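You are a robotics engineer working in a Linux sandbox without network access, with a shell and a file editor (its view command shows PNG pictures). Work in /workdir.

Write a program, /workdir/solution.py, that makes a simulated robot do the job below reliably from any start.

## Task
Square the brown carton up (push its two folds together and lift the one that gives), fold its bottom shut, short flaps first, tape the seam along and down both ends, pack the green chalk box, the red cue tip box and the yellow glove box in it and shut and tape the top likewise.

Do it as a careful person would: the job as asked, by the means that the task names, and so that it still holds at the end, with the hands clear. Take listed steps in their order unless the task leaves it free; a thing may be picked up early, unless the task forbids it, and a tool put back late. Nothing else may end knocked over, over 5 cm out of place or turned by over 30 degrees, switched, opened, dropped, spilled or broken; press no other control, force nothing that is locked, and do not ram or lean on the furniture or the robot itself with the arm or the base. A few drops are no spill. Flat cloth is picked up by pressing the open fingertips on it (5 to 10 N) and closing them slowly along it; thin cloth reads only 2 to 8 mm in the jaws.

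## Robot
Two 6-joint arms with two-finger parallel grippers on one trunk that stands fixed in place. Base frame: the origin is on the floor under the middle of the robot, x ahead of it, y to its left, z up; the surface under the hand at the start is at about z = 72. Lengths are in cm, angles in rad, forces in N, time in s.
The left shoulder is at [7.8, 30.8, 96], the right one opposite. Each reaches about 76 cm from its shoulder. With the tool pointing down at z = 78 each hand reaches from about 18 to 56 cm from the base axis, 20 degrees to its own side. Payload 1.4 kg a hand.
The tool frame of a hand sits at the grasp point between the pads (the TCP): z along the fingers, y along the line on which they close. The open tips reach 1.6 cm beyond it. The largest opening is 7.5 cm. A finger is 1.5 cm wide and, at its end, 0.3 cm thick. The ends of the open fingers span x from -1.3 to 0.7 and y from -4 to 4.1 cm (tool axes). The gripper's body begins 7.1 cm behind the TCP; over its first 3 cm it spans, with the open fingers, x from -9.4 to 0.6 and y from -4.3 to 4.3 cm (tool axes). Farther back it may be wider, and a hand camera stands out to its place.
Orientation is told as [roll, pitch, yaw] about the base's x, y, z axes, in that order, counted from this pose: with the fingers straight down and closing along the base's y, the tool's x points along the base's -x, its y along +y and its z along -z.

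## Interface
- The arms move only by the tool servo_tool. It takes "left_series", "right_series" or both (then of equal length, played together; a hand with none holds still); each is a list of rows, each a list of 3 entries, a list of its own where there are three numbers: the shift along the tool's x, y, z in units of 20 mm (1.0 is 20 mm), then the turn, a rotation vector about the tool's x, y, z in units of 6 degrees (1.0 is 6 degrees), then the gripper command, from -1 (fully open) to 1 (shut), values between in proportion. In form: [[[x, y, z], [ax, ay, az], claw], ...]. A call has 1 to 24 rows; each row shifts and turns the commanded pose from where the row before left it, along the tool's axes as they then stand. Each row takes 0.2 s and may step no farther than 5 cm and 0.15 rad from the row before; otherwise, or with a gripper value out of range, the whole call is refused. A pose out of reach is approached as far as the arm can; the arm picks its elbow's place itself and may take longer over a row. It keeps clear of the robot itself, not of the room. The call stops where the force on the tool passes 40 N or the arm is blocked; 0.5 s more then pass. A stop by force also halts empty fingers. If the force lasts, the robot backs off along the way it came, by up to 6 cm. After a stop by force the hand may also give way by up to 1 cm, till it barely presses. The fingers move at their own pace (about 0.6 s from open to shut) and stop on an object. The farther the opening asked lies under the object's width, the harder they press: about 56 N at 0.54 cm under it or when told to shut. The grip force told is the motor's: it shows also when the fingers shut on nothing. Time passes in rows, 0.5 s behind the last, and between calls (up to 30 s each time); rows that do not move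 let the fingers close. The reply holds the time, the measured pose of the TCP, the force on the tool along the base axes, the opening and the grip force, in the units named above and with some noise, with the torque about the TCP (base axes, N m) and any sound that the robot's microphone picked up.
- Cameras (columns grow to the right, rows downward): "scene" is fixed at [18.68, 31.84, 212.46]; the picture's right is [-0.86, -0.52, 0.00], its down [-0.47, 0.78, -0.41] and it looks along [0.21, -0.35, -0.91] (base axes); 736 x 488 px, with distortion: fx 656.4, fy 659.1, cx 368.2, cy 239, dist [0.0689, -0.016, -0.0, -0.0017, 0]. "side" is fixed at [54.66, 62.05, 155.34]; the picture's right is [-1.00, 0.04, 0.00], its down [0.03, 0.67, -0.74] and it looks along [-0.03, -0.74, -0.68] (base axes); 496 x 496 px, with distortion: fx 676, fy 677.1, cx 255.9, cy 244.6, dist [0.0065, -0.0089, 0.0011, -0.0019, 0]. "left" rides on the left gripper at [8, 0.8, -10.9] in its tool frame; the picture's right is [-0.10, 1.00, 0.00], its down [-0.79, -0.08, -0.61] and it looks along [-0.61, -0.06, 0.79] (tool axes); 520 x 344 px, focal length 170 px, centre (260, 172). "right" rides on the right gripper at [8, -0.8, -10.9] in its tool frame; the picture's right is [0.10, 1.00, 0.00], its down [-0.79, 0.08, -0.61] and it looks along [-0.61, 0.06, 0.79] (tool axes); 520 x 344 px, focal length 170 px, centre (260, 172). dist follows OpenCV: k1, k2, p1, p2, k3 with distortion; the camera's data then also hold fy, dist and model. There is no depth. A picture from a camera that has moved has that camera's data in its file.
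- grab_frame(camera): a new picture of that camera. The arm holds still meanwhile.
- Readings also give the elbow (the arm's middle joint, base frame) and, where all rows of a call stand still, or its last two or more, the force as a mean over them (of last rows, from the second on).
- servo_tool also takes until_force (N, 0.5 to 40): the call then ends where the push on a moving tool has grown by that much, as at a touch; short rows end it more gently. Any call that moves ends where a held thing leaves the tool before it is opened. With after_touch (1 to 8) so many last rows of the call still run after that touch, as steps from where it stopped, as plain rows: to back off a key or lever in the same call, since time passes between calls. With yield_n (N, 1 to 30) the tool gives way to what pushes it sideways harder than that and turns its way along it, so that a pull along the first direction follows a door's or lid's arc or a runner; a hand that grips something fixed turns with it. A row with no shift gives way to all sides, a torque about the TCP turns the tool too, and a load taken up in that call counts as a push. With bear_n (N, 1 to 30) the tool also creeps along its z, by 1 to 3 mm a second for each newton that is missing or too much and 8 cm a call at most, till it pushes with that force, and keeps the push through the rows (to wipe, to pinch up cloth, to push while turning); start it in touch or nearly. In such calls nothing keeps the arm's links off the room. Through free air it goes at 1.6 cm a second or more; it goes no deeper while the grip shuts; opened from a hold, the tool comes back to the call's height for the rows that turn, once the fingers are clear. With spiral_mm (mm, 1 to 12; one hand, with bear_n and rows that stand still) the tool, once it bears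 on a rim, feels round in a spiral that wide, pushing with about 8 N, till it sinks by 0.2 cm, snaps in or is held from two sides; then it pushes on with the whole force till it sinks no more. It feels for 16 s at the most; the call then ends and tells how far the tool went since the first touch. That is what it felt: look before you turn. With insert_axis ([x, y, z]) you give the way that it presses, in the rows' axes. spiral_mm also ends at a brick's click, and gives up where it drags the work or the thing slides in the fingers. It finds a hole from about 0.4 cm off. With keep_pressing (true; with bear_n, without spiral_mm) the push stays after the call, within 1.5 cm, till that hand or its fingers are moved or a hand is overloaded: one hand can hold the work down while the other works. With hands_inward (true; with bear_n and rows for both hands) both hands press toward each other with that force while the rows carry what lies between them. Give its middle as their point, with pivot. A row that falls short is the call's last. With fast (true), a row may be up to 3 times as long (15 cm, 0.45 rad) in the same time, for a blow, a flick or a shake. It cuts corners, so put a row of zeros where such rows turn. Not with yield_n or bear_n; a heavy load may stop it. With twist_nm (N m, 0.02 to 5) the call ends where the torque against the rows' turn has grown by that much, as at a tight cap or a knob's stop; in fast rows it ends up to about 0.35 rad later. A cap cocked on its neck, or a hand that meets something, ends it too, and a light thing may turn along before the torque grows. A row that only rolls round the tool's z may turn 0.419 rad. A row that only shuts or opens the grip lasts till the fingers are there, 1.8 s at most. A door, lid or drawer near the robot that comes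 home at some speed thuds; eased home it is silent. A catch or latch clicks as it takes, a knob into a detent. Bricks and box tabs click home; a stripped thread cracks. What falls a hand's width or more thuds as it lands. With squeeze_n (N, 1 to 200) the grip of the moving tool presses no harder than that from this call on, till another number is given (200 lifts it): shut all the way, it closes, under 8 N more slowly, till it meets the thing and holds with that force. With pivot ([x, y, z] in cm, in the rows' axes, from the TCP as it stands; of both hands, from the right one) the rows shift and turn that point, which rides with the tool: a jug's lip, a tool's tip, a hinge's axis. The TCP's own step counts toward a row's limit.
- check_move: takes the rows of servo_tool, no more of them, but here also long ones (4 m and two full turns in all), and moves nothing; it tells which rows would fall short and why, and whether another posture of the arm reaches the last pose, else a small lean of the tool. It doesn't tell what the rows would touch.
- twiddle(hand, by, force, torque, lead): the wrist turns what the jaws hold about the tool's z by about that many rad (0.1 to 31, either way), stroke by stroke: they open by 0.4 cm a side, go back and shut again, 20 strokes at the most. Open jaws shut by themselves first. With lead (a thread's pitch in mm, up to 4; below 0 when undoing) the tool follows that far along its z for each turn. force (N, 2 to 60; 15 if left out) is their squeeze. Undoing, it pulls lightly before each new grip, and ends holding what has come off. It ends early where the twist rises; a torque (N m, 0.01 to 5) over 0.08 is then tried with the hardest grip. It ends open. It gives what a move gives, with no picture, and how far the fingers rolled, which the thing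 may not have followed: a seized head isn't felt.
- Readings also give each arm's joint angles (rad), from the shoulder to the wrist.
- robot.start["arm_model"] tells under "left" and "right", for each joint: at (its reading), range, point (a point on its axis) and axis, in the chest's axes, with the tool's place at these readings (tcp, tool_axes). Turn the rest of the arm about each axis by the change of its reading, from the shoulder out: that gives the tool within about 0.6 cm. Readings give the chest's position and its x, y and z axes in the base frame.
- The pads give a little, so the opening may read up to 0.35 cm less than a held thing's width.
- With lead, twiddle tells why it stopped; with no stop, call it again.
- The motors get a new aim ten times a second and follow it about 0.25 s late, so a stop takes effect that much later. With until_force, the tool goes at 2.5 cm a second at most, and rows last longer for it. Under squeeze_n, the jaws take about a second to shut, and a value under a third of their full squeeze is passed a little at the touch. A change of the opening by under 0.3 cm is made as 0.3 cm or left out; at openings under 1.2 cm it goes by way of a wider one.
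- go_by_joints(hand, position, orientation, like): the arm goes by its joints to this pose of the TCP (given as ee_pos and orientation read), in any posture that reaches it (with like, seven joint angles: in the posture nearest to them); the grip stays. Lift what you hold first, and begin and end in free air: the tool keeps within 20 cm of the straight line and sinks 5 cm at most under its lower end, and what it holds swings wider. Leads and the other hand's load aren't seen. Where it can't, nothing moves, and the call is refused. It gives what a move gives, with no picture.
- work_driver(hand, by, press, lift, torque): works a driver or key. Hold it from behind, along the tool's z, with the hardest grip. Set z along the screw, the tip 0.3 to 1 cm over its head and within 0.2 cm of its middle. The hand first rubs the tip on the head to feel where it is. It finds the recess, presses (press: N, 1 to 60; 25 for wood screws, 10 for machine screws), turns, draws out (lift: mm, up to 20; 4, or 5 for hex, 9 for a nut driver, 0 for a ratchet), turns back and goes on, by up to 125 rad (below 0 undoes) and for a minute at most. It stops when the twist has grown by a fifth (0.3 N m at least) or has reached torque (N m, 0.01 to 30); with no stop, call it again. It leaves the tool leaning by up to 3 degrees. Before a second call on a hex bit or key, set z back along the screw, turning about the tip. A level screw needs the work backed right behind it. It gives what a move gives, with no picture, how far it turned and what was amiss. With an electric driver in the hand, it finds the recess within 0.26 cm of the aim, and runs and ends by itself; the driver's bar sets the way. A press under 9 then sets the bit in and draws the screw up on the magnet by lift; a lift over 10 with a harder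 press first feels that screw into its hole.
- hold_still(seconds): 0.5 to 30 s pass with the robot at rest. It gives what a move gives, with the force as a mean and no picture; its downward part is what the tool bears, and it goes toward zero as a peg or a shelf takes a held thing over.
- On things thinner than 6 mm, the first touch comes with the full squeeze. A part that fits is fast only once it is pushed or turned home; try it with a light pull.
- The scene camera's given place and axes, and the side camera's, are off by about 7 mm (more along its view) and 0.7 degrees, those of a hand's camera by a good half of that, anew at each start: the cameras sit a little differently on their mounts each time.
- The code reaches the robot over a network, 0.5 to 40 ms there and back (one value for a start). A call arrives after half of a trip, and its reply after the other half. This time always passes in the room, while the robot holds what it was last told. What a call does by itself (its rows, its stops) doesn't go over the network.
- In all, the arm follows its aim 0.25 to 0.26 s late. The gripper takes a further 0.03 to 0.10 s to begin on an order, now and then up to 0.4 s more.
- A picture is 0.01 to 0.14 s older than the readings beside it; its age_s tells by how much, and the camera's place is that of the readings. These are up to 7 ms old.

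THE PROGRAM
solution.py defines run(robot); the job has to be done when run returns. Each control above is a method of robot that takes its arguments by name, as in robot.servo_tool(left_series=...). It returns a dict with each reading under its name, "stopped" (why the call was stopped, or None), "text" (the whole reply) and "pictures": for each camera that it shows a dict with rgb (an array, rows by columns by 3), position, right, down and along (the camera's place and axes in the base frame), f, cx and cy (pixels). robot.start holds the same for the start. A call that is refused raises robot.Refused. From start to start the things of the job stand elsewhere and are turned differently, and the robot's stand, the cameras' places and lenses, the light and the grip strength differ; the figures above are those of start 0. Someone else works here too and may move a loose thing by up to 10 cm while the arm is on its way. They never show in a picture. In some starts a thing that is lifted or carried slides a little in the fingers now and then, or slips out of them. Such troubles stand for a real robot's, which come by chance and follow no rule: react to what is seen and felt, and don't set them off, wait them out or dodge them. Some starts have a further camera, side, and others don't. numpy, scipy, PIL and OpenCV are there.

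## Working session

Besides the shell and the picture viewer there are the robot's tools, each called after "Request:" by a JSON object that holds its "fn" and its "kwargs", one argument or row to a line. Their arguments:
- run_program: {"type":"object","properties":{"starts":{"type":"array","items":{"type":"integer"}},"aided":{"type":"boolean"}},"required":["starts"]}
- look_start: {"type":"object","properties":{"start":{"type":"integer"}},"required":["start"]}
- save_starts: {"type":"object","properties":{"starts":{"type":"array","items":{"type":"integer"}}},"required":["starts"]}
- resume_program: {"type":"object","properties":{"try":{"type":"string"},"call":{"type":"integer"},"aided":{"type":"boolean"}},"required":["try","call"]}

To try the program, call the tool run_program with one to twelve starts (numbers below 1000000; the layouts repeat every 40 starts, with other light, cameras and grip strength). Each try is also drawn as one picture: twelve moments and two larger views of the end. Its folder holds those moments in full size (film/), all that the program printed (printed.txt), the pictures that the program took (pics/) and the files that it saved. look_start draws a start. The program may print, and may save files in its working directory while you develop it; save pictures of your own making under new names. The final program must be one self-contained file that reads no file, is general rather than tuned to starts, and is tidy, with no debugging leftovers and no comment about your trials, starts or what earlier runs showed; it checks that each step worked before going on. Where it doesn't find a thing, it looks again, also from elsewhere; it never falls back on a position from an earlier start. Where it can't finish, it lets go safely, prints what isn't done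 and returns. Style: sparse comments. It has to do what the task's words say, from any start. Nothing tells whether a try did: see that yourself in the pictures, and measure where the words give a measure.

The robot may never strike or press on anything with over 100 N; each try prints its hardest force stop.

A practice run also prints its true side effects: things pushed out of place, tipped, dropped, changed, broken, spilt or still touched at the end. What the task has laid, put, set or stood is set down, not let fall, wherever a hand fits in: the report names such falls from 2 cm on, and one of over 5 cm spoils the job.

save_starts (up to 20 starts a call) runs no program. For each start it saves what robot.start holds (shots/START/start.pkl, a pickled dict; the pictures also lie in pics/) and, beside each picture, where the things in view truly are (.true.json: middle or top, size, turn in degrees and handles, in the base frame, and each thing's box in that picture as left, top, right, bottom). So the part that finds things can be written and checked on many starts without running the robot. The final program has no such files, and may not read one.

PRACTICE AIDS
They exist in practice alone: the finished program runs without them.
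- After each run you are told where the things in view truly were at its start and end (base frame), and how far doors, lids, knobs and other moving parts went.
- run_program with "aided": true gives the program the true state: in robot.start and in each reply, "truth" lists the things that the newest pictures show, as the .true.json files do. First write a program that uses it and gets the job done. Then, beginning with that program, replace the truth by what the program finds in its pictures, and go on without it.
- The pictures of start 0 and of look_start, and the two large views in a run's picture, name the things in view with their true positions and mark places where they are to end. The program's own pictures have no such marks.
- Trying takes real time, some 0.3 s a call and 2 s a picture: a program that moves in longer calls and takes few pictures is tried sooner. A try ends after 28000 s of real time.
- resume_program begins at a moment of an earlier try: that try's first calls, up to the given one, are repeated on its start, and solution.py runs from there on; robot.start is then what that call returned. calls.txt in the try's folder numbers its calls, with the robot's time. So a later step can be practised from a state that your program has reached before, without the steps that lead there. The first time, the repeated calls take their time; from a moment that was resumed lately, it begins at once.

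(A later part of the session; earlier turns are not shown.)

```bash
cd /workdir && sed -n 1,330p src/f_steps.py
```

```text
# ---------------------------------------------------------------- opening the carton

# A step as planned: the least room it leaves, where the hands begin, the action, and the room that a lone hand takes.
Plan = namedtuple('Plan', 'room ready act sweep cost', defaults=(NOTHING, 0))
FREE = Way(force=0 * Z)


def lone(options, ready, act):
    return Plan(options.room[0], ready, act, np.vstack([hulls[0] for hulls in options.hulls]), options.cost[0])


def better(plans):
    return max(plans, key=lambda plan: worth(plan.room) - plan.cost)


def dragging(carton, goal, blocks):
    """Both hands press on the flat carton and draw it toward a pose."""
    options, tracks = {}, {}
    poses, up = [carton.but(x) for x in [carton.x[:3]] + carton.toward(goal, 4)], 15 * np.sin(carton.x[3] * DEG) * Z
    for h, along in (('left', (-8, -3, 2)), ('right', (12, 17, 22))):
        R = tacky(cone(-Z, (15, 35, 55), 8))
        i, s, t = combinations(range(len(R)), along, (-3.5, 3.5))
        spots = np.c_[s, t, np.interp(s, [-11, 4], [.8, 1.3])]
        tracks[h] = R[i], [tcp(place(pose.at, pose.axes, spots), R[i], -Z) for pose in poses]
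        options[h] = rate(h, [Stage(P + 1.2 * Z, R[i], blocks, 0, -9 * Z) for P in tracks[h][1][::2]],
                          .03 * abs(s - 7.5 + 12 * -SIDE[h]) + R[i, 2, 2] + 1)
    *picks, spare = pair(options['left'], options['right'], [(k, k) for k in range(3)])
    tracks = {h: (tracks[h][0][i], np.array(tracks[h][1])[:, i]) for h, i in zip(HANDS, picks)}

    def act(arms):
        arms.move(step=1, **{h: Way(P[0] + Z) for h, (_, P) in tracks.items()})
        arms.move(step=.4, **{h: Way(P[0], force=-9 * Z) for h, (_, P) in tracks.items()})
        arms.move(step=.7, **{h: [Way(q, force=-9 * Z + 4.5 * (q - p) / max(norm(q - p), .5)) for p, q in zip(P, P[1:])]
                              for h, (_, P) in tracks.items()})
        arms.move(**{h: [Way(force=-6 * Z), Way(P[-1] + Z, force=0 * Z), Way(P[-1] + 4 * Z + up)] for h, (_, P) in tracks.items()})
        return poses[-1]

    return Plan(spare, {h: Way(P[0] + 3 * Z + up, R, 0) for h, (R, P) in tracks.items()}, act)


def near_fold(carton, angle):
    e = carton.axes[:, 0]
    return carton.at + 11 * e + .4 * Z + 15 * tilted(e, Z, angle)


def strength(h, P, R, push):
    """How hard a hand can push before its joints lag too far."""
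    return MOST_LEAD / norm(spring(h, chain(h, joints(h, P, R)[0]), push + 0 * P), axis=-1)


def squaring(carton, blocks, higher=0, squeeze=32):
    """The fingertips push the two folds together, and the right one lifts the fold that gives.

    That takes least force with the tips' leading edges level with the creases. So the tips stand on the table, leaning
    as far as puts those edges there, and the right one then stays in the notch that opens at its fold."""
    e, t, _ = carton.axes.T
    L = cone(-Z, (25, 35, 45, 55), 24)
    lead, low, vague = nose(L, e, .8)
    far = carton.at - 11 * e + low[:, None] * Z - lead
    bears = strength('left', far, L, e) + 4
    stop = rate('left', [Stage(far - 2 * e + Z, L, blocks), Stage(far - e + Z, L, blocks + carton.but(85, 3).blocks(), 0, 24 * e)],
                10 * np.maximum(abs(low - .38) - .06, 0) + 8 * vague + np.maximum(squeeze - bears, 0) / 3)
    lean, side, roll = combinations((12, 18, 24, 30, 36), np.arange(-40, 41, 10), np.arange(0, 360, 15))
    R = {a: frame(tilted(tilted(-Z, -e, np.interp(a, [20, 60], [1, 0]) * (lean - 12) + 12), t, side), x=tilted(-t, -e, roll))
         for a in (2, 14, 20, 30, 40, 55, 70, 82)}
    lead, over, vague = nose(R[2], -e, 1.3)
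    close, edge = carton.at + 26 * e + over[:, None] * Z - lead, apply(np.swapaxes(R[2], 1, 2), lead)
    P = {a: near_fold(carton, a) - .2 * Z * (a > 25) - apply(R[a], edge) for a in R}
    pushes = strength('right', P[14], R[14], -e)
    lift = rate('right', [Stage(close + 2 * e + .8 * Z, R[2], blocks), Stage(P[14], R[14], blocks, 0, -28 * e)]
                + [Stage(P[a], R[a], blocks) for a in (40, 82)],
                8 * vague + 4 * np.maximum(abs(over - .85 - higher) - .07, 0) + 8 * np.maximum(over - .92 - higher, 0)
                + abs(side) / 100 + np.maximum(squeeze - pushes, 0) / 3)
    i, j, spare = pair(stop, lift, [(0, 0)] + [(1, k) for k in range(4)])
    first, folds, squeeze = {'left': L[i], 'right': R[2][j]}, {'left': far[i], 'right': close[j]}, min(squeeze, bears[i], pushes[j])
    feet, hover = {h: folds[h] + 2.3 * SIDE[h] * e for h in HANDS}, .85 + higher - over[j]

    def act(arms):
        def given():
            tips = [p + Q @ (first[h].T @ (carton.at + s * e - folds[h])) for h, s in (('left', -11), ('right', 26))
                    for p, Q in [arms.pose(h)]]
            return 37 - norm(tips[0] - tips[1])

        def arc(*stations):
            pushes = [f * unit(carton.at - 11 * e - near_fold(carton, a)) for a, f in stations]
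            arms.move(step=1, left=[Way(force=-.9 * (push @ e) * e - 5 * Z) for push in pushes],
                      right=[Way(P[a][j] + error['right'], R[a][j], force=push) for (a, _), push in zip(stations, pushes)])

        arms.move(step=1, **{h: Way(p + 1.6 * Z) for h, p in feet.items()})
        arms.move(step=.3, **{h: Way(p - .2 * Z, force=-3 * Z) for h, p in feet.items()})
        error = {h: (arms.pose(h)[0] - p + .1 * Z) * Z for h, p in feet.items()}
        if max(abs(error[h][2]) for h in HANDS) > 1.2:
            raise Trouble('a fingertip has not come down on the table')
        start, down = {h: folds[h] + error[h] for h in HANDS}, -3 * Z * (hover < .15)
        start['right'] += hover * Z * (hover >= .15)
        arms.move(step=.4, left=Way(start['left'], force=e - 4 * Z), right=Way(start['right'], force=down - e))
        arms.move(left=[Way(force=7 * e - 5 * Z), Way(force=13 * e - 5 * Z)], right=[Way(force=down - 7 * e), Way(force=down - 14 * e)])
        before = given()
        if before > 3.5:
            raise Trouble('a fingertip has slipped over its fold')
        arms.move(step=.5, left=[Way(), Way(force=(squeeze - 3) * e - 6 * Z)],
                  right=[Way(start['right'] + 1.5 * Z), Way(start['right'] + 3 * Z, force=-squeeze * (e + .08 * Z))])
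        arms.wait(2.5)
        arc((20, 22), (30, 15), (40, 12))
        if not .8 < given() - before < 6:
            arms.move(step=1, left=[Way(), FREE], right=[Way(start['right'] + .5 * Z, first['right'], force=-10 * e), FREE])
            raise Trouble('the folds do not give')
        arc((55, 9), (70, 7), (82, 5))
        arms.wait(3)
        arc((70, 2), (55, 1), (40, 0))
        arms.move(left=Way(feet['left'] + 3 * Z, force=0 * Z), right=Way(P[30][j] + 3.5 * e, R[40][j]))
        return carton.but(30, 3)

    cost = stop.cost[stop.index == i][0] + lift.cost[lift.index == j][0]
    return Plan(min(spare, max(2.2 - .6 * cost, -1)), {h: Way(feet[h] + 4 * Z, first[h], 0) for h in HANDS}, act)


def on_end_wall(carton, R, angle, gap):
    """The TCP for a finger that leans on the near end wall, or on the fold above it while the wall overhangs."""
    e = carton.axes[:, 0]
    finger = np.maximum(angle, np.arctan2(-R[..., 2, 2], -R[..., 2] @ e) / DEG)
    return tcp(near_fold(carton, angle) - 1.8 * tilted(e, Z, finger) + gap * tilted(-Z, e, finger), R)


def overfolding(carton, blocks):
    """The left hand pins a flap while the right one pushes the walls past square, so that they stay square."""
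    (e, t, _), rest = carton.axes.T, min(carton.x[3], 80)
    L, off = near(frame(t - Z, x=e), 32)
    i, along = combinations(range(len(L)), (-2, 1, 4))
    L, pins = L[i], tcp(carton.at + along[:, None] * e - 11.2 * t + .4 * Z, L[i], -Z)
    walls = blocks + carton.but(rest, 3).blocks()
    pin = rate('left', [Stage(pins + 1.2 * Z - 5 * L[..., 2], L, walls),
                        Stage(pins + 1.2 * Z, L, walls + carton.but(137, 3).blocks(), 0, -10 * Z)], off[i] + abs(along - 1) / 15)
    lean, side, roll = combinations((9, 20, 30), np.arange(-30, 31, 10), (-15, 0, 15, 30, 45))
    R = frame(tilted(tilted(-Z, -e, lean), t, side), x=tilted(-t, -e, roll))
    push = rate('right', [Stage(on_end_wall(carton, R, a, gap), R, blocks + carton.but(a, 3).blocks())
                          for a, gap in ((rest, 3), (90, 2), (112, 2), (135, 2))], lean / 60 + abs(side) / 50 + abs(roll) / 90)
    i, j, spare = pair(pin, push, [(0, 0)] + [(1, k) for k in range(4)])
    L, pin, R = L[i], pins[i], R[j]

    def arc(angles, force):
        return [Way(on_end_wall(carton, R, a, .5), force=force * tilted(Z, -e, max(a, 90))) for a in angles]

    def act(arms):
        arms.move(step=1.2, left=Way(pin + Z), right=Way(on_end_wall(carton, R, rest, 1)))
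        arms.move(step=.4, left=Way(pin, force=-10 * Z))
        arms.move(step=1.2, right=arc(np.linspace(rest + 5, 135, 12), 3))
        arms.wait(6)
        arms.move(step=1.5, right=arc(range(125, 74, -10), 0) + [Way(on_end_wall(carton, R, 75, 3) + 2 * Z)])
        arms.move(left=[Way(pin + Z, force=0 * Z), Way(pin + Z - 5 * L[:, 2])])
        return carton.but(87, 3)

    return Plan(spare, {'left': Way(pin + Z - 5 * L[:, 2], L, 0), 'right': Way(on_end_wall(carton, R, rest, 3), R, 0)}, act)


def carry(arms, h, ways):
    """Pinch a flap at the first way, take it through the others and let go."""
    arms.move(step=1.5, **{h: ways[0]})
    arms.grip(h, 0, 25)
    if arms.width(h) > 1.5:
        raise Trouble('the fingers have not closed on the flap')
    arms.move(step=1, swing=.06, **{h: ways[1:-2]})
    arms.move(step=.5, swing=.05, **{h: ways[-2:]})
    arms.grip(h, 3.5)
    arms.withdraw(h)


def standing_up(carton, goal, blocks, safe):
    """One hand takes an end flap, tips the carton up, bottom uppermost, and drags it square toward the goal."""
    (e, t, _), middle, plans = carton.axes.T, carton.at + 7.7 * Z, []
    corners = SIGNS[:, 1:] * [11.4, 12.55, 7.7] @ carton.axes.T
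    edges = np.vstack([(corners + corners[np.arange(8) ^ k]) / 2 for k in (0, 1, 2, 4)])
    for h in HANDS:
        g, whole = SIDE[h], wrap(goal[2] - carton.x[2], 180)
        yaws = np.unique(np.r_[whole * np.linspace(0, 1, 6), (whole - 180 * np.sign(whole)) * np.linspace(0, 1, 6)])
        lean, flip, yaw, share, aside = combinations((30, 45, 60), (1, -1), yaws, (1, .5, 0), (0, -4, 4))
        R = frame(tilted(-Z, t, lean), y=flip[:, None] * e)
        pinch = g * 11 * e + 7 / np.tan(carton.x[3] * DEG) * e - 9.6 * t - .7 * Z
        end = carton.at + share[:, None] * (vec(*goal[:2], TABLE) - carton.at) + aside[:, None] * t
        drag = g * np.cross(heading(carton.x[2] + yaw), Z)

        def pose(angle, at, up):
            Q = turn(Z, yaw * np.clip((angle - 40) / 50, 0, 1)) @ turn(-e, angle)
            return at + (12.55 * np.sin(angle * DEG) + 7.7 * np.cos(angle * DEG) + up) * Z, Q

        poses = [pose(a, carton.at + (end - 4 * drag - carton.at) * a / 90, max(a - 78, 0) / 8) for a in range(0, 91, 10)]
        poses += [pose(90, end - 4 * drag, 0), pose(90, end + 2 * drag, 0)]
        P, Rs = [m + Q @ pinch for m, Q in poses], [Q @ R for _, Q in poses]
        swept = np.concatenate([place(m, Q, edges) for m, Q in poses[2::2] + poses[-1:]], 1)
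        cost = (norm(end[:, :2] - goal[:2], axis=1) / 2 + abs(wrap(yaw - whole, 180)) / 8 + abs(lean - 45) / 30
                + 15 * intrusion(swept, blocks[1:]) + 30 * np.maximum(-safe(swept[:, -len(edges):]), 0))
        options = rate(h, [Stage(P[0] - 7 * R[..., 2], R, blocks + carton.blocks(), 5)]
                       + [Stage(P[k], Rs[k], blocks) for k in (0, 3, 6, 9, 10, 11)], cost, 1)
        i = options.index[0]
        ways = [Way(p[i], Q[i]) for p, Q in zip(P, Rs)]

        def act(arms, h=h, ways=ways, x=(*end[i, :2], carton.x[2] + yaw[i])):
            carry(arms, h, ways)
            return Standing([*x, 0, 0, 0, 0, 0])

        plans.append(lone(options, {h: Way(ways[0].p - 7 * R[i, :, 2], R[i], 5)}, act))
    return better(plans)


def shifting(carton, goal, blocks, safe):
    """One hand takes a standing flap and drags the carton toward the goal, at last in the way that squares it."""
    plans, whole, goal = [], wrap(goal[2] - carton.x[2], 180), vec(*goal[:2], TABLE)
    flaps = [k for k in range(4) if abs(carton.x[4 + k]) < 25]
    squares = 0 if carton.upright or carton.x[4:6].min() > 30 else -1 if carton.x[3] > 5 else 1
    for h in HANDS:
        for k in flaps:
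            d = carton.side(k)[0]
            lean, flip, share, turned = combinations(np.arange(-60, 61, 15), (1, -1), (1, .6, .3, 0), np.linspace(0, 1, 5))
            R = frame(tilted(-Z, np.cross(d, Z), lean), y=flip[:, None] * d)
            pinch = tcp(carton.on_flap(k, carton.x[4 + k], 4.5, .1)[0], R) - carton.at
            end, yaw = carton.at + share[:, None] * (goal - carton.at), whole * turned
            drag = turn(Z, yaw) @ np.cross(d, Z) * squares * (1.5 if k < 2 else -1)
            poses = [(carton.at + (end - 4 * drag - carton.at) * u, turn(Z, yaw * u)) for u in np.linspace(0, 1, 5)]
            poses += [(end + u * drag, turn(Z, yaw)) for u in (0, 1.5)]
            P, Rs = [m + apply(Q, pinch) for m, Q in poses], [Q @ R for _, Q in poses]
            passed = [np.c_[m[:, :2], carton.x[2] + bearing(Q[..., 0])] for m, Q in poses[1:]]
            cost = (norm(end - goal, axis=1) / 2 + abs(yaw - whole) / 8 + abs(lean) / 60 + 2 * abs(squares) * (k < 2)
                    + 15 * carton.meeting(passed, blocks[1:]) + 30 * np.maximum(-safe(carton.outline(passed[-1])), 0))
            others = blocks + [b for n, b in enumerate(carton.blocks()) if n != 4 + k]
            options = rate(h, [Stage(P[0] - 5 * R[..., 2], R, others, 4.5), Stage(P[0], R, others, 4.5)]
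                           + [Stage(P[n], Rs[n], blocks) for n in (2, 4, 6)], cost, 1)
            i = options.index[0]
            ways = [Way(p[i], Q[i]) for p, Q in zip(P, Rs)]

            def act(arms, h=h, ways=ways, x=(*end[i, :2], carton.x[2] + yaw[i])):
                carry(arms, h, ways)
                return carton.but(x)

            plans.append(lone(options, {h: Way(ways[0].p - 5 * R[i, :, 2], R[i], 4.5)}, act))
    if not plans:
        raise Trouble('no flap stands up to drag the carton by')
    return better(plans)


# ---------------------------------------------------------------- folding and taping

def bend(arms, h, d, at, first=0, backed=True):
    """Push a flap in along its arc, as hard as its crease asks for; the other hand bears against that."""
    force = 4
    for angle in np.linspace(first, 90, 2 + int(85 - first) // 15)[1:]:
        way, face, along = at(angle), tilted(d, Z, angle), tilted(Z, -d, angle)
        push = -face if way.force is None else way.force
        for _ in range(4):
            arms.move(step=.7, **{h: way._replace(force=force * push), OTHER[h]: Way(force=-force * backed * (push @ d) * d)})
            off, before = arms.pose(h)[0] - arms.goal(h)[0], force
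            lag = 5.5 * np.arctan2(-off @ push, 5.5 + off @ along)
            force = np.clip(force + .8 * lag / arms.give(h, unit(push)) / (push @ push), 1, 12)
            if lag < .8 or force < before + 1:
                break
        if lag > (1 if angle > 70 else 1.8) or norm(off) > 3.5:
            raise Trouble('a flap does not go down')


def over_end(carton, k, R, aside, angle, opening=7.5, gap=.2):
    """The TCP for the inner finger to push short flap k; past 90 degrees the jaws straddle the end wall."""
    d, crease = carton.side(k)
    y = R[..., 1] * np.sign(R[..., 1] @ d)[..., None]
    aside = np.cross(d, Z) * np.asarray(aside)[..., None]
    if angle > 90:
        return tcp(crease + (.4 + gap) * d - 3.5 * Z + aside - y * opening / 2 + y * Z * opening, R)
    point = carton.on_flap(k, angle, np.interp(angle, [0, 90], [6, 5.3]), gap + .4)[0]
    return tcp(point + aside + y * (opening / 2 + .3 * np.cos(angle * DEG)), R)


def folding_shorts(carton, blocks):
    """Each hand folds a short flap in, and then both clamp them far past flat, so that they stay down.

    The right hand steadies the carton for the first flap, and that flap, held between the walls, keeps it square."""
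    options, found, end = {}, {}, {'left': 0, 'right': 1}
    walls, steady = blocks + carton.blocks()[6:8], carton.x[5] < 12
    for h, k in end.items():
        d = carton.side(k)[0]
        side, lean, flip, aside = combinations(np.arange(-40, 41, 5), (0, 8, 16), (1, -1), range(-3, 4))
        square = turn(d, side) @ frame(-Z, y=flip[:, None] * d)
        R = turn(np.cross(Z, d), lean) @ square
        pinch = tcp(carton.on_flap(k, 0, 4.5, .2)[0], square)
        stages = [Stage(over_end(carton, k, R, aside, *at), R, walls, 7.5)
                  for at in ((0, 7.5, 2.5), (45, 7.5, 1), (90, 7.5, .5), (150, 2.6, 0))]
        if h == 'right':
            stages += [Stage(pinch - back * square[..., 2], square, walls, 4) for back in (0, 5)]
        options[h], found[h] = rate(h, stages, (lean + 12 * abs(aside)) / 50 + abs(side) / 80), (R, aside, square, pinch)
    *picks, spare = pair(options['left'], options['right'], [(0, 5), (2, 4), (3, 4), (3, 0), (3, 2), (3, 3), (2, 2)])
    found = {h: [column[i] for column in found[h]] for h, i in zip(HANDS, picks)}
    square, pinch = found['right'][2:]

    def at(h, angle, opening=7.5, gap=.2, up=0):
        R, aside = found[h][:2]
        return Way(over_end(carton, end[h], R, aside, angle, opening, gap) + up * Z, R, opening)

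    def push(arms, h, backed):
        arms.move(step=1.2, **{h: at(h, 0, gap=.8)})
        carton.x[4 + end[h]] = 30
        bend(arms, h, carton.side(end[h])[0], lambda angle: at(h, angle), 0, backed)
        arms.move(step=.6, **{h: [at(h, 110, 7.5, 1.8, 1.5)._replace(force=-5 * Z), at(h, 110, 6.2, .2, 1.2)]})
        if (arms.pose(h)[0] - arms.goal(h)[0])[2] > 1.5:
            raise Trouble('the fingers do not get over an end wall')

    def act(arms):
        if steady:
            arms.move(step=1.2, right=Way(pinch))
            arms.grip('right', 0, 30)
        push(arms, 'left', steady)
        if steady:
            arms.grip('right', 4)
            wait = at('right', 0, gap=2.5)
            arms.move(right=[Way(pinch - 5 * square[:, 2]), wait._replace(p=wait.p - 3 * wait.R[:, 2]), wait])
        push(arms, 'right', True)
        arms.move(step=.6, **{h: at(h, 125, 5.6, .2)._replace(force=-3 * Z) for h in HANDS})
        arms.move(rows=6, **{h: at(h, 150, 2.6, 0)._replace(force=0 * Z) for h in HANDS})
        arms.wait(6)
        arms.move(rows=4, **{h: at(h, 125, 6, 1) for h in HANDS})
        arms.move(step=1, **{h: [at(h, 90), at(h, 90, up=4)] for h in HANDS})
        return carton.but([92, 92], 4)

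    return Plan(spare, {'left': at('left', 0, gap=2.5), 'right': Way(pinch - 5 * square[:, 2], square, 4) if steady
                        else at('right', 0, gap=2.5)}, act)


def folding_long(carton, k, blocks):
    """One hand folds a long flap down and holds it there; the other one backs the opposite wall.

    The finger leans over the flap's edge and so bears down on it, since a level push would tip the carton."""
    h, (d, _), rest = HANDS[k - 2], carton.side(k), np.clip(carton.x[4 + k], -20, 60)
```

```bash
cd /workdir && sed -n 331,620p src/f_steps.py
```

```text
    R, S = cone(-Z, (0, 10, 20, 30, 40, 50)), cone(-Z, (15, 30, 45, 60, 75))
    wall = carton.side(k ^ 1)[1] - .4 * d - 1.5 * Z

    def at(R, back, angle, gap=.2):
        R = turn(np.cross(Z, d), back * np.clip((angle - 15) / 75, 0, 1)) @ R
        (point, face), along = carton.on_flap(k, angle, 5.3, gap), tilted(Z, -d, angle)
        less, out, more = (jut(R, face, along, span)[..., None] for span in (1, 2.2, 2.8))
        return Way(tcp(point + out * face, R), R, 0, -face - (more - less) / 1.8 * along)

    i, back = combinations(range(len(R)), (0, 20, 40))
    R, slope = R[i], -at(R, 0, 0).force[i, 2]
    push = rate(h, [Stage(*at(R, back, a, gap)[:2], blocks + carton.but(a, 4 + k).blocks())
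                    for a, gap in ((rest, 3.5), (rest, 1.2), (60, 1.2), (90, 1.2))],
                R[:, 2, 2] + 1 + back / 80 + 10 * np.maximum(abs(slope - .85) - .25, 0))
    backs = rate(OTHER[h], [Stage(tcp(wall - gap * d, S, d), S, blocks + carton.blocks()) for gap in (3.5, 1)], (S[:, 2, 2] + 1) / 2)
    i, j, spare = pair(push, backs, [(0, 0), (1, 1), (2, 1), (3, 1)])
    hand, S = partial(at, R[i], back[i]), S[j]
    stop = tcp(wall, S, d)

    def act(arms):
        arms.move(step=1.2, **{h: Way(hand(rest, .8).p), OTHER[h]: Way(stop)})
        carton.x[4 + k] = max(rest, 20)
        try:
            bend(arms, h, d, hand, rest)
        except Trouble:
            if carton.x[4 + (k ^ 1)] < 30:
                carton.x[4:6] = 75
            raise
        arms.wait(6)
        arms.move(step=1, **{h: [hand(a, gap)._replace(force=0 * Z) for a, gap in ((75, .2), (60, .2), (45, .2), (30, .2), (25, 2.5))]})
        arms.move(**{OTHER[h]: Way(stop - 3 * d)})
        return carton.but(50, 4 + k)

    return Plan(spare, {h: hand(rest, 3.5), OTHER[h]: Way(stop - 3.5 * d, S, 0)}, act)


# In the gun's axes: its weight's centre, balls round it, and the pose of the hand that holds it.
BALANCE = vec(-2.5, -1.2, 2)
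GUN_BALLS = vec([10.4, -5.9, 2.9, 3.1], [6.2, -2.8, 2.9, 4], [-17.7, -2.6, 2.9, 2], [-12.7, -2.6, 2.9, 2],
                *(np.r_[2.9 * Z + 2.9 * heading(a), 3.6] for a in range(0, 360, 60)))
HOLD = vec(-9, -2.6, 2.3), frame(tilted(-Z, X, 20), x=X)


def gun_load(hold):
    p, R = hold
    return Load(4.6, (BALANCE - p) @ R, np.c_[(GUN_BALLS[:, :3] - p) @ R, GUN_BALLS[:, 3]])


def taping(carton, blocks, hold=HOLD):
    """The left hand holds the flaps down while the gun goes up the far end, along the seam and down the near end."""
    u, v, top = carton.side(0)[0], carton.side(2)[0], carton.at + carton.top * Z
    roller, shut = (ROLLER - hold[0]) @ hold[1], blocks + carton.but([90] * 4, 4).blocks()

    def gun(along, up, pitch, forward=0, down=0):
        point, R = top + along * u + up * Z, frame(-v, x=tilted(-u, -Z, pitch)) @ hold[1]
        return Way(point - R @ roller, R, None, forward * u - down * Z, point)

    path = ((-15, 1, 84), (-14.5, -3.3, 84), (-12.5, 1.6, 84), (-5, 1.6, 78), (0, 1.6, 68), (4, 1.6, 60), (9, 1.6, 50),
            (13, 1, 46), (12.6, -3, 46), (12.6, -3, 64), (15.5, -3, 64))
    right = rate('right', [Stage(*gun(*at)[:2], blocks + [PLATE], 2, 0 * Z, gun_load(hold).balls) for at in path])
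    twist, lean, flip = combinations(np.arange(-40, 41, 10), np.arange(-50, 51, 10), (1, -1))
    across = heading(bearing(v) + twist)
    A, B = frame(tilted(-Z, np.cross(across, Z), lean), y=flip[:, None] * across), tacky(cone(-Z, (25, 35, 45, 55)))
    a, b = tcp(top + 7 * u, A, -Z), tcp(top + 2 * u + 5.5 * v, B, -Z)
    both = rate('left', [Stage(a + 6.5 * Z, A, shut, 6), Stage(a + 1.2 * Z, A, shut, 6, -16 * Z)],
                abs(twist) / 50 + abs(lean) / 80 + (abs(A[:, 2, 0]) > .55), 150)
    beside = rate('left', [Stage(b + 3 * Z, B, shut), Stage(b + 1.2 * Z, B, shut, 0, -20 * Z)], B[:, 2, 2] + 1, 200)
    i, _, first = pair(both, right, [(0, 0), (0, 3)] + [(1, k) for k in range(4)])
    j, _, second = pair(beside, right, [(0, 3)] + [(1, k) for k in range(3, len(path))])
    A, a, B, b, slant = A[i], a[i], B[j], b[j], np.cos(twist[i] * DEG)
    wide = np.clip((17.3 - 15 * np.sin(carton.x[6:].min() * DEG)) / slant, 5, 7.5)

    def act(arms):
        def roll(*places):
            arms.move(step=.6, right=[gun(*at) for at in places])
            p, R = arms.pose('right')
            return (p + R @ roller - top) @ np.array([u, Z]).T

        arms.move(step=.7, left=[Way(a + 2 * Z), Way(a, None, 5 / slant, -4 * Z), Way(force=-16 * Z)])
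        if arms.pose('left')[0][2] > a[2] + 1.5:
            raise Trouble('the long flaps do not go down')
        arms.heard.clear()
        wall = roll((-14.5, -3.3, 84), (-12.6, -3.3, 84), (-12.6, -3.3, 84, 4.5), (-12.6, -.8, 84, 4.5))[0]
        for height in np.arange(0, 3.7, .4):
            along, up = roll((-12.6, height, 84, 4.5))
            if along > wall + 1.1:
                break
        level = roll((along + .5, up, 82, 0, 4), (along + .5, up, 82, 0, 7))[1]
        if level < -.3:
            raise Trouble('the roller has not come up onto the carton')
        level = np.clip(level, .8, 2.2)
        roll((-5, level, 78, 1, 7))
        arms.move(left=[Way(a + 3 * Z + v, force=0 * Z), Way(b + 2.5 * Z, B, 0)])
        arms.move(step=.6, left=[Way(b, force=-3 * Z), Way(force=-20 * Z)])
        roll((9, level, 50, 1, 7), (11, level, 46, 1, 5), (12.4, level, 46, 0, 3), (13.2, level - .6, 46, 0, 1),
             (13, level - 2, 46, 0, 1), (12.6, level - 2.2, 46, -4.5), (12.6, level - 4.6, 46, -4.5, 1))
        roll(*((12.7, level - 4.6, pitch, -4.5, 1) for pitch in (52, 58, 64)))
        roll((15.5, level - 4.6, 64))
        arms.move(left=[Way(b + 3 * Z + v, force=0 * Z), Way(b + 4 * Z + 5 * v)])
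        return carton.but([90, 90], 6)

    return Plan(min(first, second), {'left': Way(a + 7 * Z, A, wide), 'right': gun(*path[0])}, act)


def taking(gun, blocks):
    R, P = gun.axes @ HOLD[1], gun.at + gun.axes @ HOLD[0]
    options = rate('right', [Stage(P + 7 * Z, R, blocks, 4.5), Stage(P + .6 * Z, R, blocks, 4.5), Stage(P, R, blocks[1:], 4.5),
                             Stage(P + 9 * Z, R, blocks + [PLATE], 2, 0 * Z, gun_load(HOLD).balls)])

    def act(arms):
        arms.move(step=1.5, right=Way(P + 1.5 * Z))
        arms.move(step=.5, right=Way(P))
        arms.grip('right', 0)
        if not 1.2 < arms.width('right') < 2.6:
            raise Trouble('the fingers have not closed on the handle')
        arms.load['right'] = gun_load(HOLD)._replace(thing=gun, origin=Way(P, R, 5))
        arms.move(step=1, right=Way(P + 9 * Z))

    return lone(options, {'right': Way(P + 7 * Z, R, 4.5)}, act)


def set_down(arms, h, blocks):
    """Put what a hand holds back where it was taken."""
    way = arms.load[h].origin
    arms.travel(h, Way(way.p + 7 * Z, way.R), blocks)
    arms.move(step=1.5, **{h: Way(way.p + 1.5 * Z)})
    arms.move(step=.4, **{h: Way(way.p - .3 * Z)})
    arms.load[h] = EMPTY
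    arms.move(rows=2, **{h: Way()})
    arms.grip(h, way.opening)
    arms.move(**{h: Way(way.p + 7 * Z)})


def press_and_drag(arms, h, p, shift, force=7):
    arms.move(step=1, **{h: Way(p + .8 * Z)})
    arms.move(step=.4, **{h: Way(p, force=-3 * Z)})
    if arms.pose(h)[0][2] < p[2] - 1.3:
        raise Trouble('the fingertip has missed what it was to press on')
    arms.move(step=.9, **{h: [Way(force=-force * Z), Way(force=force * (.45 * unit(shift) - Z)), Way(p + shift)]})
    arms.move(**{h: [Way(force=-5 * Z), Way(p + shift + .7 * Z, force=0 * Z), Way(p + shift + 3 * Z)]})


def astray(gun, poses, goal, blocks):
    """The cost of a way on which the gun meets things or does not come to the goal."""
    return (norm(gun.middle(poses[-1]) - gun.middle(goal), axis=1) / 2 + ((poses[-1][:, 2] - goal[2]) / 20) ** 2
            + 20 * gun.meeting(poses, blocks[1:], .5))


def nudging(gun, goal, blocks):
    """Two fingertips press on the roll and drag the gun toward a pose."""
    way, out, lean, share, turned = combinations(np.arange(0, 360, 22.5), (0, 3.3, -3.3), (-28, -14, 0, 14, 28),
                                                 (1, .85, .7, .5, .25), (1, .6, .2))
    R = frame(tilted(-Z, heading(way), lean), x=heading(way))
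    press = tcp(out[:, None] * heading(way) + 5.4 * Z, R, -Z)
    poses = [gun.x + u * np.c_[share, share, turned] * (goal - gun.x) for u in np.linspace(0, 1, 5)]
    Q = [turn(Z, x[:, 2] - gun.x[2]) for x in poses]
    P, R = [x * [1, 1, 0] + TABLE * Z + apply(q, press) for x, q in zip(poses, Q)], [q @ R for q in Q]
    options = rate('right', [Stage(P[0] + 3 * Z, R[0], blocks + gun.blocks(), 6)]
                   + [Stage(P[k], R[k], blocks, 6, -8 * Z) for k in (0, 2, 4)],
                   astray(gun, poses, goal, blocks) + abs(out) / 3 + abs(lean) / 40, 1)
    ways = [Way(p[options.index[0]], r[options.index[0]]) for p, r in zip(P, R)]

    def act(arms):
        arms.move(step=1, right=Way(ways[0].p + Z))
        arms.move(step=.4, right=ways[0]._replace(force=-8 * Z))
        arms.move(step=.8, swing=.06, right=[b._replace(force=-8 * Z + 3 * (b.p - a.p) / max(norm(b.p - a.p), 1))
                                             for a, b in zip(ways, ways[1:])])
        arms.move(right=[Way(force=-5 * Z), Way(ways[-1].p + Z, force=0 * Z), Way(ways[-1].p + 3 * Z)])
        return gun.but(poses[-1][options.index[0]])

    return lone(options, {'right': Way(ways[0].p + 3 * Z, ways[0].R, 6)}, act)


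def hauling(gun, goal, blocks):
    """Where the roll is out of reach, a fingertip presses on the roller's end; the gun trails it and turns as it must."""
    R, start, arm = tacky(cone(-Z, (0, 20, 35), 12)), gun.at + gun.axes @ ROLLER + 2.6 * Z, gun.axes @ (ROLLER - BALANCE) * [1, 1, 0]
    way, far, i = combinations(np.arange(0, 360, 22.5), (3, 5, 8), range(len(R)))
    R, shift = R[i], far[:, None] * heading(way)
    yaw = gun.x[2] + np.cross(arm, shift)[:, 2] / (arm @ arm + 49) / DEG
    poses, P = np.c_[(start + shift - spin(2, yaw * DEG) @ ROLLER)[:, :2], yaw], tcp(start, R, -Z)
    under = np.maximum(3 - (abs(poses[:, :2] - PLATE[0, :2]) - PLATE[1:3].sum(0)[:2]).max(1), 0) * (goal[0] > gun.x[0] + 4)
    cost = astray(gun, [poses], goal, blocks) + 2 * under + 2 * R[:, 2, 2] + 4
    options = rate('right', [Stage(P + 2.5 * Z, R, blocks), Stage(P + Z, R, blocks + gun.blocks(), 0, -8 * Z),
                             Stage(P + shift, R, blocks, 0, -8 * Z)], cost, 1)
    i = options.index[0]

    def act(arms):
        press_and_drag(arms, 'right', P[i], shift[i])
        return gun.but(poses[i])

    return lone(options, {'right': Way(P[i] + 2.5 * Z, R[i], 0)}, act)


def turning_over(carton, blocks):
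    """Two fingertips lift the carton by its long walls, off its middle, so that it swings over between them."""
    u, v = carton.side(0)[0], carton.side(2)[0]
    pivot, options, found = carton.at + 8.7 * Z - 2 * u, {}, {}
    swing = [block(pivot + 6 * Z, 17 * u, 7.8 * v, 22 * Z)]
    for h in HANDS:
        out = -SIDE[h] * v
        R = cone(-out, (30, 40, 50, 60))
        P = tcp(pivot + 7.8 * out, R, -out)
        options[h] = rate(h, [Stage(P + gap * out + along * u + up * Z, R, blocks + swing, 0, -force * out) for gap, along, up, force
                              in ((3, 0, 0, 0), (1, 0, 0, 7), (1, -2, 12.8, 7), (1, 4, .5, 7))], 1 + R[..., 2] @ out, 100)
        found[h] = R, P, out
    *picks, spare = pair(options['left'], options['right'], [(k, k) for k in range(4)])
    found = {h: (found[h][0][i], found[h][1][i], found[h][2]) for h, i in zip(HANDS, picks)}

    def at(along, up, force=0, gap=0):
        return {h: Way(P + along * u + up * Z + gap * out, R, 0, -force * out) for h, (R, P, out) in found.items()}

    def act(arms):
        arms.move(step=1, **at(0, 0, 0, .5))
        for place_and_force in ((0, 0, 7), (0, 9, 7), (0, 9, 6), (-2, 12.8, 6)):
            arms.move(step=.6, **at(*place_and_force))
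        arms.wait(2)
        for along, up in ((0, 8.3), (4, 4.3), (4, .5), (3, .3)):
            arms.move(step=.5, **at(along, up, 6))
        arms.move(step=.7, **at(3, .3, 0, 3))
        return Standing([*(carton.at - u)[:2], carton.x[2], 0, 0, 0, 0, 0], True)

    return Plan(spare, at(0, 0, 0, 3), act)


# ---------------------------------------------------------------- the boxes

def sliding(box, goal, blocks, force=7):
    """A fingertip presses on a box and drags it; it presses behind the middle lest the box tip over."""
    shift, plans = vec(*goal[:2], TABLE) - box.at, []
    pull, R = unit(shift), tacky(cone(-Z, (0, 20, 35, 45, 55, 65), 24))
    P = tcp(box.at + box.height * Z - 1.3 * box.axes[:, 1] * np.clip(2 * pull @ box.axes[:, 1], -1, 1), R, -Z)
    for h in HANDS:
        options = rate(h, [Stage(P + 2.5 * Z, R, blocks), Stage(P + Z, R, blocks + box.blocks(), 0, -7 * Z)]
                       + [Stage(P + u * shift, R, blocks, 0, -7 * Z + 3 * pull) for u in (.5, 1)], 2 * R[:, 2, 2] + 2, 1)
        i = options.index[0]

        def act(arms, h=h, p=P[i]):
            press_and_drag(arms, h, p, shift, force)
            return box.but(goal[:2])

        plans.append(lone(options, {h: Way(P[i] + 2.5 * Z, R[i], 0)}, act))
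    return better(plans)


# How far from the middle line and how high each box is to lie: two side by side, and the third across them.
SLOTS = {'green': (3.1, .8), 'red': (-3.1, .8), 'yellow': (0, 3.8)}


def packing(carton, box, blocks, hands=HANDS):
    """Gives the plan for picking a box up; its action gives the ways into the carton."""
    u, v, (aside, floor), plans = carton.side(0)[0], carton.side(2)[0], SLOTS[box.paint], []
    choices = (((-40, -30, -20, -10, 0, 10), (-2.5, 0, 2.5), (-2.4, -1.2, 0, 1.2, 2.4), (0, .5, 1)) if aside
               else ((-5, 0, 10), (2.9, 3.5), (0,), (0, 1)))
    flip, way, lean, offset, along, slant = combinations((1, -1), (1, -1), *choices)
    a, b = flip[:, None] * box.axes[:, 0], way[:, None] * (u if aside else v)
    down = tilted(-Z, np.sign(aside) * v, 10 if aside else 0)
    G, R = frame(tilted(-Z, a, lean), x=a), frame(tilted(down, b, lean), x=b)
    grasp = box.at + (box.height - .2) * Z + offset[:, None] * a
    centre = apply(np.swapaxes(G, 1, 2), box.at + box.height / 2 * Z - grasp)
    slot = carton.at + aside * v + along[:, None] * u + (floor + box.height / 2 + (.9 if aside else .5)) * Z + .3 * b * (not aside)
    rise = down / down[2] - (slant * np.tan(lean * DEG))[:, None] * b
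    heights = np.linspace(0, 19 - floor, 6)
    P = [slot + k * rise - apply(R, centre) for k in heights]
    corners = np.stack([slot + k * rise + end * box.size[0] / 2 * b for k in heights[:-1] for end in (1, -1)], 1)
    cost = (abs(lean) / 30 + abs(offset) / 8 + abs(along) / 5
            + 30 * np.maximum((1 if aside else .4) - distance(corners, carton.blocks()[:8]).min(1), 0))
    walls = blocks + carton.blocks()[:8]
    for h in hands:
        options = rate(h, [Stage(grasp + up * Z, G, walls, 7.5) for up in (5, 0)]
                       + [Stage(p, R, walls, box.size[1]) for p in P], cost, 1)
        i = options.index[0]
        length = np.linspace(-1, 1, 3)[:, None] * (box.size[0] / 2 - 2) * (a[i] @ G[i])
        load = Load(1.5, centre[i], np.c_[centre[i] + length, [3.1] * 3], box, Way(grasp[i], G[i], 7.5))

        def act(arms, h=h, i=i, load=load):
            arms.move(step=1.2, **{h: Way(grasp[i])})
            arms.grip(h, 0, 15)
            if not 2.3 < arms.width(h) < 6.3:
                raise Trouble(f'the fingers have not closed on the {box.name}')
            arms.load[h] = load
            arms.move(step=1.5, **{h: Way(grasp[i] + 6 * Z)})
            return h, [Way(p[i], R[i]) for p in P[::-1]], slot[i], bearing(b[i])

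        plans.append(lone(options, {h: Way(grasp[i] + 5 * Z, G[i], 7.5)}, act))
    return better(plans)
```

```bash
cd /workdir && cat src/b_arm.py
```

```text
# ---------------------------------------------------------------- motion

Way = namedtuple('Way', 'p R opening force at', defaults=(None,) * 5)
Load = namedtuple('Load', 'weight centre balls thing origin', defaults=(None, None))
EMPTY = Load(0, 0 * Z, NOTHING)
MOST_LEAD = .49


class Arms:
    """Moves the hands in true coordinates, allowing for joint offsets, friction, loads and pushes."""

    def __init__(self, robot):
        self.robot, self.read, self.heard = robot, dict(robot.start), []
        self.load = {h: EMPTY for h in HANDS}
        self.opening = {h: self.read[h + '_opening'] for h in HANDS}
        self.sent, self.aim, self.drag, self.wrench, self.unsure = {}, {}, {}, {}, {}
        for h in HANDS:
            self.reset(h)

    def angles(self, h):
        return np.delete(self.read[h + '_joint angles'], 2) + OFFSET[h]

    def reset(self, h):
        self.sent[h], self.aim[h] = self.angles(h) - OFFSET[h], self.angles(h)
        self.drag[h], self.wrench[h], self.unsure[h] = np.zeros(6), np.zeros(6), True

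    def correct(self, h, offset, shift):
        self.aim[h] = self.aim[h] + offset
        OFFSET[h], SHIFT[h] = OFFSET[h] + offset, SHIFT[h] + shift

    def pose(self, h):
        return chain(h, self.angles(h))[:2]

    def goal(self, h):
        return chain(h, self.aim[h])[:2]

    def hull(self, h):
        return hull(chain(h, self.angles(h)), self.width(h), self.load[h].balls)

    def width(self, h):
        return self.read[h + '_opening']

    def give(self, h, direction):
        """How far (cm) a newton bends the arm in a direction."""
        c = chain(h, self.aim[h])
        return (chain(h, self.aim[h] + spring(h, c, direction)).P - c.P) @ direction

    def carrying(self, *hands):
        return any(self.load[h].weight for h in hands)

    def note(self, reply):
        self.read.update({k: v for k, v in reply.items() if k != 'pictures'})
        self.heard += [sound.strip() for sound in str(reply.get('heard') or '').split(',') if sound]

    def wait(self, seconds):
        self.note(self.robot.hold_still(seconds=seconds))

    def lead(self, h, Q, opening, wrenches):
        """The joint commands under which the arm comes to the true angles Q and exerts the wrenches."""
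        c, load, drags = chain(h, Q), self.load[h], []
        for step in np.diff(np.vstack([self.aim[h], Q]), axis=0):
            drags.append(np.clip((drags[-1] if drags else self.drag[h]) + step / (.3 * DEG), -1, 1))
        weight = load.weight * Z
        free = Q + (FRICTION_LOADED if load.weight > 2 else FRICTION) * drags
        free += spring(h, c, weight + 0 * c.P, np.cross(c.R @ load.centre / 100, weight))
        push = spring(h, c, wrenches[:, :3], wrenches[:, 3:])
        push /= np.maximum(norm(push, axis=1, keepdims=True) / MOST_LEAD, 1)
        tries = limited(h, free + np.linspace(1, 0, 11)[:, None, None] * push, .01)
        allowed = guard(h, tries, opening) > 0
        allowed[-1] = True
        return tries[allowed.argmax(0), np.arange(len(Q))] - OFFSET[h], drags[-1]

    def play(self, tracks, leeway=3, **options):
        """Run tracks of (true joint angles, opening, wrench), one a hand; rows may fall a little short."""
        tracks = {h: [np.array(column) for column in zip(*track)] for h, track in tracks.items()}
        led, needs = {}, []
        for h, (Q, openings, wrenches) in tracks.items():
            commands, self.drag[h] = self.lead(h, Q, openings.max(), wrenches)
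            led[h] = np.vstack([self.sent[h], commands])
            c = chain(h, led[h])
            needs += [norm(np.diff(c.P, axis=0), axis=1) / 4.5,
                      norm(rotvec(np.swapaxes(c.R[:-1], 1, 2) @ c.R[1:]), axis=1) / .135]
        parts = np.maximum(np.ceil(np.max(needs, 0)), 1).astype(int)
        steps = [(i, (k + 1) / n) for i, n in enumerate(parts) for k in range(n)]
        for first in range(0, len(steps), 24):
            batch, rows, sent = steps[first:first + 24], {}, {}
            for h, (_, openings, _) in tracks.items():
                sent[h] = np.array([self.sent[h]] + [led[h][i] * (1 - u) + led[h][i + 1] * u for i, u in batch])
                c = chain(h, sent[h])
                back = np.swapaxes(c.R[:-1], 1, 2)
                shifts = (back @ np.diff(c.P, axis=0)[..., None])[..., 0] / 2
                turns = rotvec(back @ c.R[1:]) / (6 * DEG)
                rows[h + '_series'] = [[s.tolist(), t.tolist(), float(np.clip(1 - openings[i] / 3.75, -1, 1))]
                                       for s, t, (i, _) in zip(shifts, turns, batch)]
            try:
                reply = self.robot.servo_tool(**rows, **options)
            except self.robot.Refused as refusal:
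                raise Trouble(str(refusal))
            self.note(reply)
            why = reply['stopped'] or next((f'{key}: {reply[key]}' for key in reply if 'out of reach' in key), '')
            row = re.search(r'row (\d+)', why)
            done = min(int(row[1]), len(batch)) if row else len(batch)
            end = batch[done - 1][0]
            for h, (Q, openings, wrenches) in tracks.items():
                self.sent[h], self.aim[h] = sent[h][done], Q[end]
                self.opening[h], self.wrench[h] = openings[end], wrenches[end]
                if reply['stopped'] and f'({OTHER[h]} hand)' not in why:
                    self.reset(h)
                elif why:
                    self.sent[h], self.unsure[h] = sent[h][done - 1:done + 1].mean(0), True
            short = re.search(r'short by ([\d.]+) cm', why)
            lacking = float(short[1]) + .2 if short else 1 if 'left the tool' in why and not self.carrying(*tracks) else np.inf
            if lacking < min(leeway, 1.5):
                rest = {h: list(zip(*track))[min(end + bool(short), len(track[0]) - 1):] for h, track in tracks.items()}
                return self.play(rest, leeway - lacking, **options) if end + bool(short) < len(parts) else None
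            if why:
                raise Trouble(why)

    def move(self, step=2.5, swing=.09, rows=1, squeeze=None, **hands):
        """Lead hands in straight lines through ways; what a way leaves out stays as it is."""
        hands = {h: [ways] if isinstance(ways, Way) else ways for h, ways in hands.items()}
        now = {h: (*self.goal(h), self.opening[h], self.wrench[h]) for h in hands}
        tracks = {h: [] for h in hands}
        for i in range(max(map(len, hands.values()))):
            then, count = {}, rows
            for h, ways in hands.items():
                way = ways[i] if i < len(ways) else Way()
                p, R, opening = (old if new is None else new for old, new in zip(now[h], way[:3]))
                wrench = now[h][3]
                if way.force is not None:
                    wrench = np.r_[way.force, np.cross(0 * Z if way.at is None else way.at - p, way.force) / 100]
                then[h] = p, R, opening, wrench
                count = max(count, norm(p - now[h][0]) / step, norm(rotvec(now[h][1].T @ R)) / swing,
                            norm((wrench - now[h][3])[:3]) / 1.5, norm((wrench - now[h][3])[3:]) / .3)
            count = int(np.ceil(count - 1e-6))
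            u = np.arange(1, count + 1)[:, None] / count
            for h in hands:
                (p0, R0, _, w0), (p1, R1, opening, w1) = now[h], then[h]
                Q = joints(h, p0 + (p1 - p0) * u, R0 @ Rotation.from_rotvec(rotvec(R0.T @ R1) * u).as_matrix())[0]
                if norm(chain(h, Q[-1]).P - p1) > 3 or slack(h, Q).min() < -.15:
                    raise Trouble(f'the {h} hand cannot reach')
                tracks[h] += [(limited(h, q), opening, w0 + (w1 - w0) * k) for q, k in zip(Q, u)]
            now = then
        self.play(tracks, **({} if squeeze is None else {'squeeze_n': squeeze}))

    def grip(self, h, opening, squeeze=200):
        self.move(rows=4 if opening else 7, squeeze=squeeze, **{h: Way(opening=opening)})

    def withdraw(self, h):
        """Draw a hand back or up, whichever there is room for."""
        p, R = self.goal(h)
        shifts = np.array([2 * Z - 5 * R[:, 2], -5 * R[:, 2], 5 * Z, 4 * Z + 3 * X, 4 * Z - 3 * X, 3 * Z, Z - 2 * R[:, 2]])
        Q, margin = joints(h, p + shifts, np.broadcast_to(R, (len(shifts), 3, 3)))
        body = hull(chain(h, Q), self.width(h), self.load[h].balls)
        spare = np.min([10 * margin, guard(h, Q, self.width(h)), apart(body, self.hull(OTHER[h])) - .5], 0)
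        if spare.max() > 0:
            self.move(step=1.5, **{h: Way(p + shifts[(spare > 0).argmax()], force=0 * Z)})

    def let_go(self):
        """Ease off, open hands that carry nothing, and draw back."""
        with suppress(Trouble):
            self.move(rows=4, **{h: Way(*self.pose(h), force=0 * Z) for h in HANDS})
        for h in HANDS:
            if not self.carrying(h) and self.width(h) < 7:
                with suppress(Trouble):
                    self.grip(h, min(self.width(h) + 3.5, 7.5))
            with suppress(Trouble):
                self.withdraw(h)

    def settle(self, h):
        """After a stop the pose that the robot holds as its command is not known; name it anew."""
        self.reset(h)
        c = chain(h, self.sent[h])
        try:
            self.note(self.robot.go_by_joints(
                hand=h, position=(c.P - SHIFT[h]).tolist(), like=np.insert(self.sent[h], 2, 0).tolist(),
                orientation=Rotation.from_matrix(c.R * [-1, 1, -1]).as_euler('xyz').tolist()))
            self.unsure[h] = False
        except self.robot.Refused:
            pass

    def glide(self, **routes):
        """Follow routes of joint angles through free air; hands given together arrive together."""
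        fine, count = {}, 1
        for h, route in routes.items():
            if self.unsure[h]:
                self.settle(h)
            points = np.vstack([self.aim[h]] + list(route))
            Q = np.vstack([np.linspace(a, b, 20) for a, b in zip(points, points[1:])])
            c = chain(h, Q)
            pace = np.max([norm(np.diff(c.P, axis=0), axis=1) / 3.6, abs(np.diff(Q, axis=0)).max(1) / .11,
                           norm(rotvec(np.swapaxes(c.R[:-1], 1, 2) @ c.R[1:]), axis=1) / .11], 0)
            fine[h] = Q, np.r_[0, np.cumsum(pace + 1e-9)] * (1.25 if self.load[h].weight else 1)
            count = max(count, int(np.ceil(fine[h][1][-1])))
        u = np.r_[np.arange(1, count) / count, 1 - .35 / count, 1]
        self.play({h: [(q, self.opening[h], np.zeros(6)) for q in np.transpose([np.interp(u * t[-1], t, j) for j in Q.T])]
                   for h, (Q, t) in fine.items()})

    def route(self, h, goal, blocks, other, opening, seed):
        """Joint angles that lead to the goal, and by how much they lack the room that is wanted."""
        rng, start, held, weights = np.random.default_rng(seed), self.aim[h], self.load[h].balls, vec(1.5, 1.5, 1.2, .8, .8, .4)
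        blocks = list(blocks) + [TOP]

        def clear(Q):
            c = chain(h, Q)
            body = np.concatenate([skin(c, opening, held), links(c)], -2)
            return np.stack([room(body, blocks), np.minimum(guard(h, Q, opening), room(body, [PLATE])) + 1,
                             apart(hull(c, opening, held), other) - 1.2], -1)

        ends = clear(np.array([start, goal])) - .3

        def lack(Q):
            eased = [e + 5 * norm((Q - q) * weights, axis=-1)[..., None] for e, q in zip(ends, (start, goal))]
            return np.maximum(np.minimum(3, np.minimum(*eased)) - clear(Q), 0).max(-1)

        nodes = []
        for q, far in ((start, goal), (goal, start)):
            c, size = chain(h, q), rng.uniform(.2, 1, (120, 1))
            shifts = size * (5 * rng.normal(size=(120, 3)) + 7 * Z - rng.uniform(0, 12, (120, 1)) * c.R[:, 2])
            near = joints(h, c.P + shifts, np.broadcast_to(c.R, (120, 3, 3)))[0]
            nodes.append(near + (far - q) * rng.uniform(0, .6, (120, 6)) * (rng.random((120, 1)) < .5))
        between = start + (goal - start) * rng.random((160, 6)) + rng.normal(size=(160, 6)) * [.25, .2, .3, .3, .25, .2]
        nodes = limited(h, np.vstack(nodes + [between - rng.random((160, 1)) * [0, .5, .2, 0, 0, 0]]), .08)
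        nodes = np.vstack([start, goal, nodes[np.argsort(lack(nodes) + .01 * rng.random(len(nodes)))[:130]]])
        length = norm((nodes[:, None] - nodes) * weights, axis=-1)
        cost, known, best = length + .1, {}, (np.inf, None, None)
        for _ in range(120):
            before, path = dijkstra(cost, indices=1, return_predecessors=True)[1], [0]
            while path[-1] != 1:
                path.append(before[path[-1]])
            edges = list(zip(path, path[1:]))
            fresh = [e for e in edges if e not in known]
            for i, j in fresh:
                known[i, j] = known[j, i] = lack(np.linspace(nodes[i], nodes[j], int(length[i, j] * 16) + 3)).max()
                cost[i, j] = cost[j, i] = length[i, j] + .1 + 4 * known[i, j]
            total = sum(cost[e] for e in edges)
            if total < best[0]:
                best = total, nodes[path[1:]], max(known[e] for e in edges)
            if not fresh:
                break
        return best[1:]

    def travel(self, h, goal, blocks, opening=None):
        """Go through free air to a way, or to joint angles."""
        if isinstance(goal, Way):
            opening, (goal, margin) = goal.opening, joints(h, goal.p, goal.R)
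            if margin < -.03:
                raise Trouble(f'the {h} hand cannot reach')
        opening = self.opening[h] if opening is None else opening
        why = 'no free way'
        for seed in range(3):
            route, lack = self.route(h, limited(h, goal), blocks, self.hull(OTHER[h]),
                                     max(opening, self.width(h)), seed)
            if lack < 1.6 + .4 * seed:
                self.opening[h] = opening
                try:
                    return self.glide(**{h: route})
                except Trouble as trouble:
                    why = str(trouble)
                    if 'out of reach' not in why:
                        raise
        raise Trouble(f'{h} hand: {why}')
```

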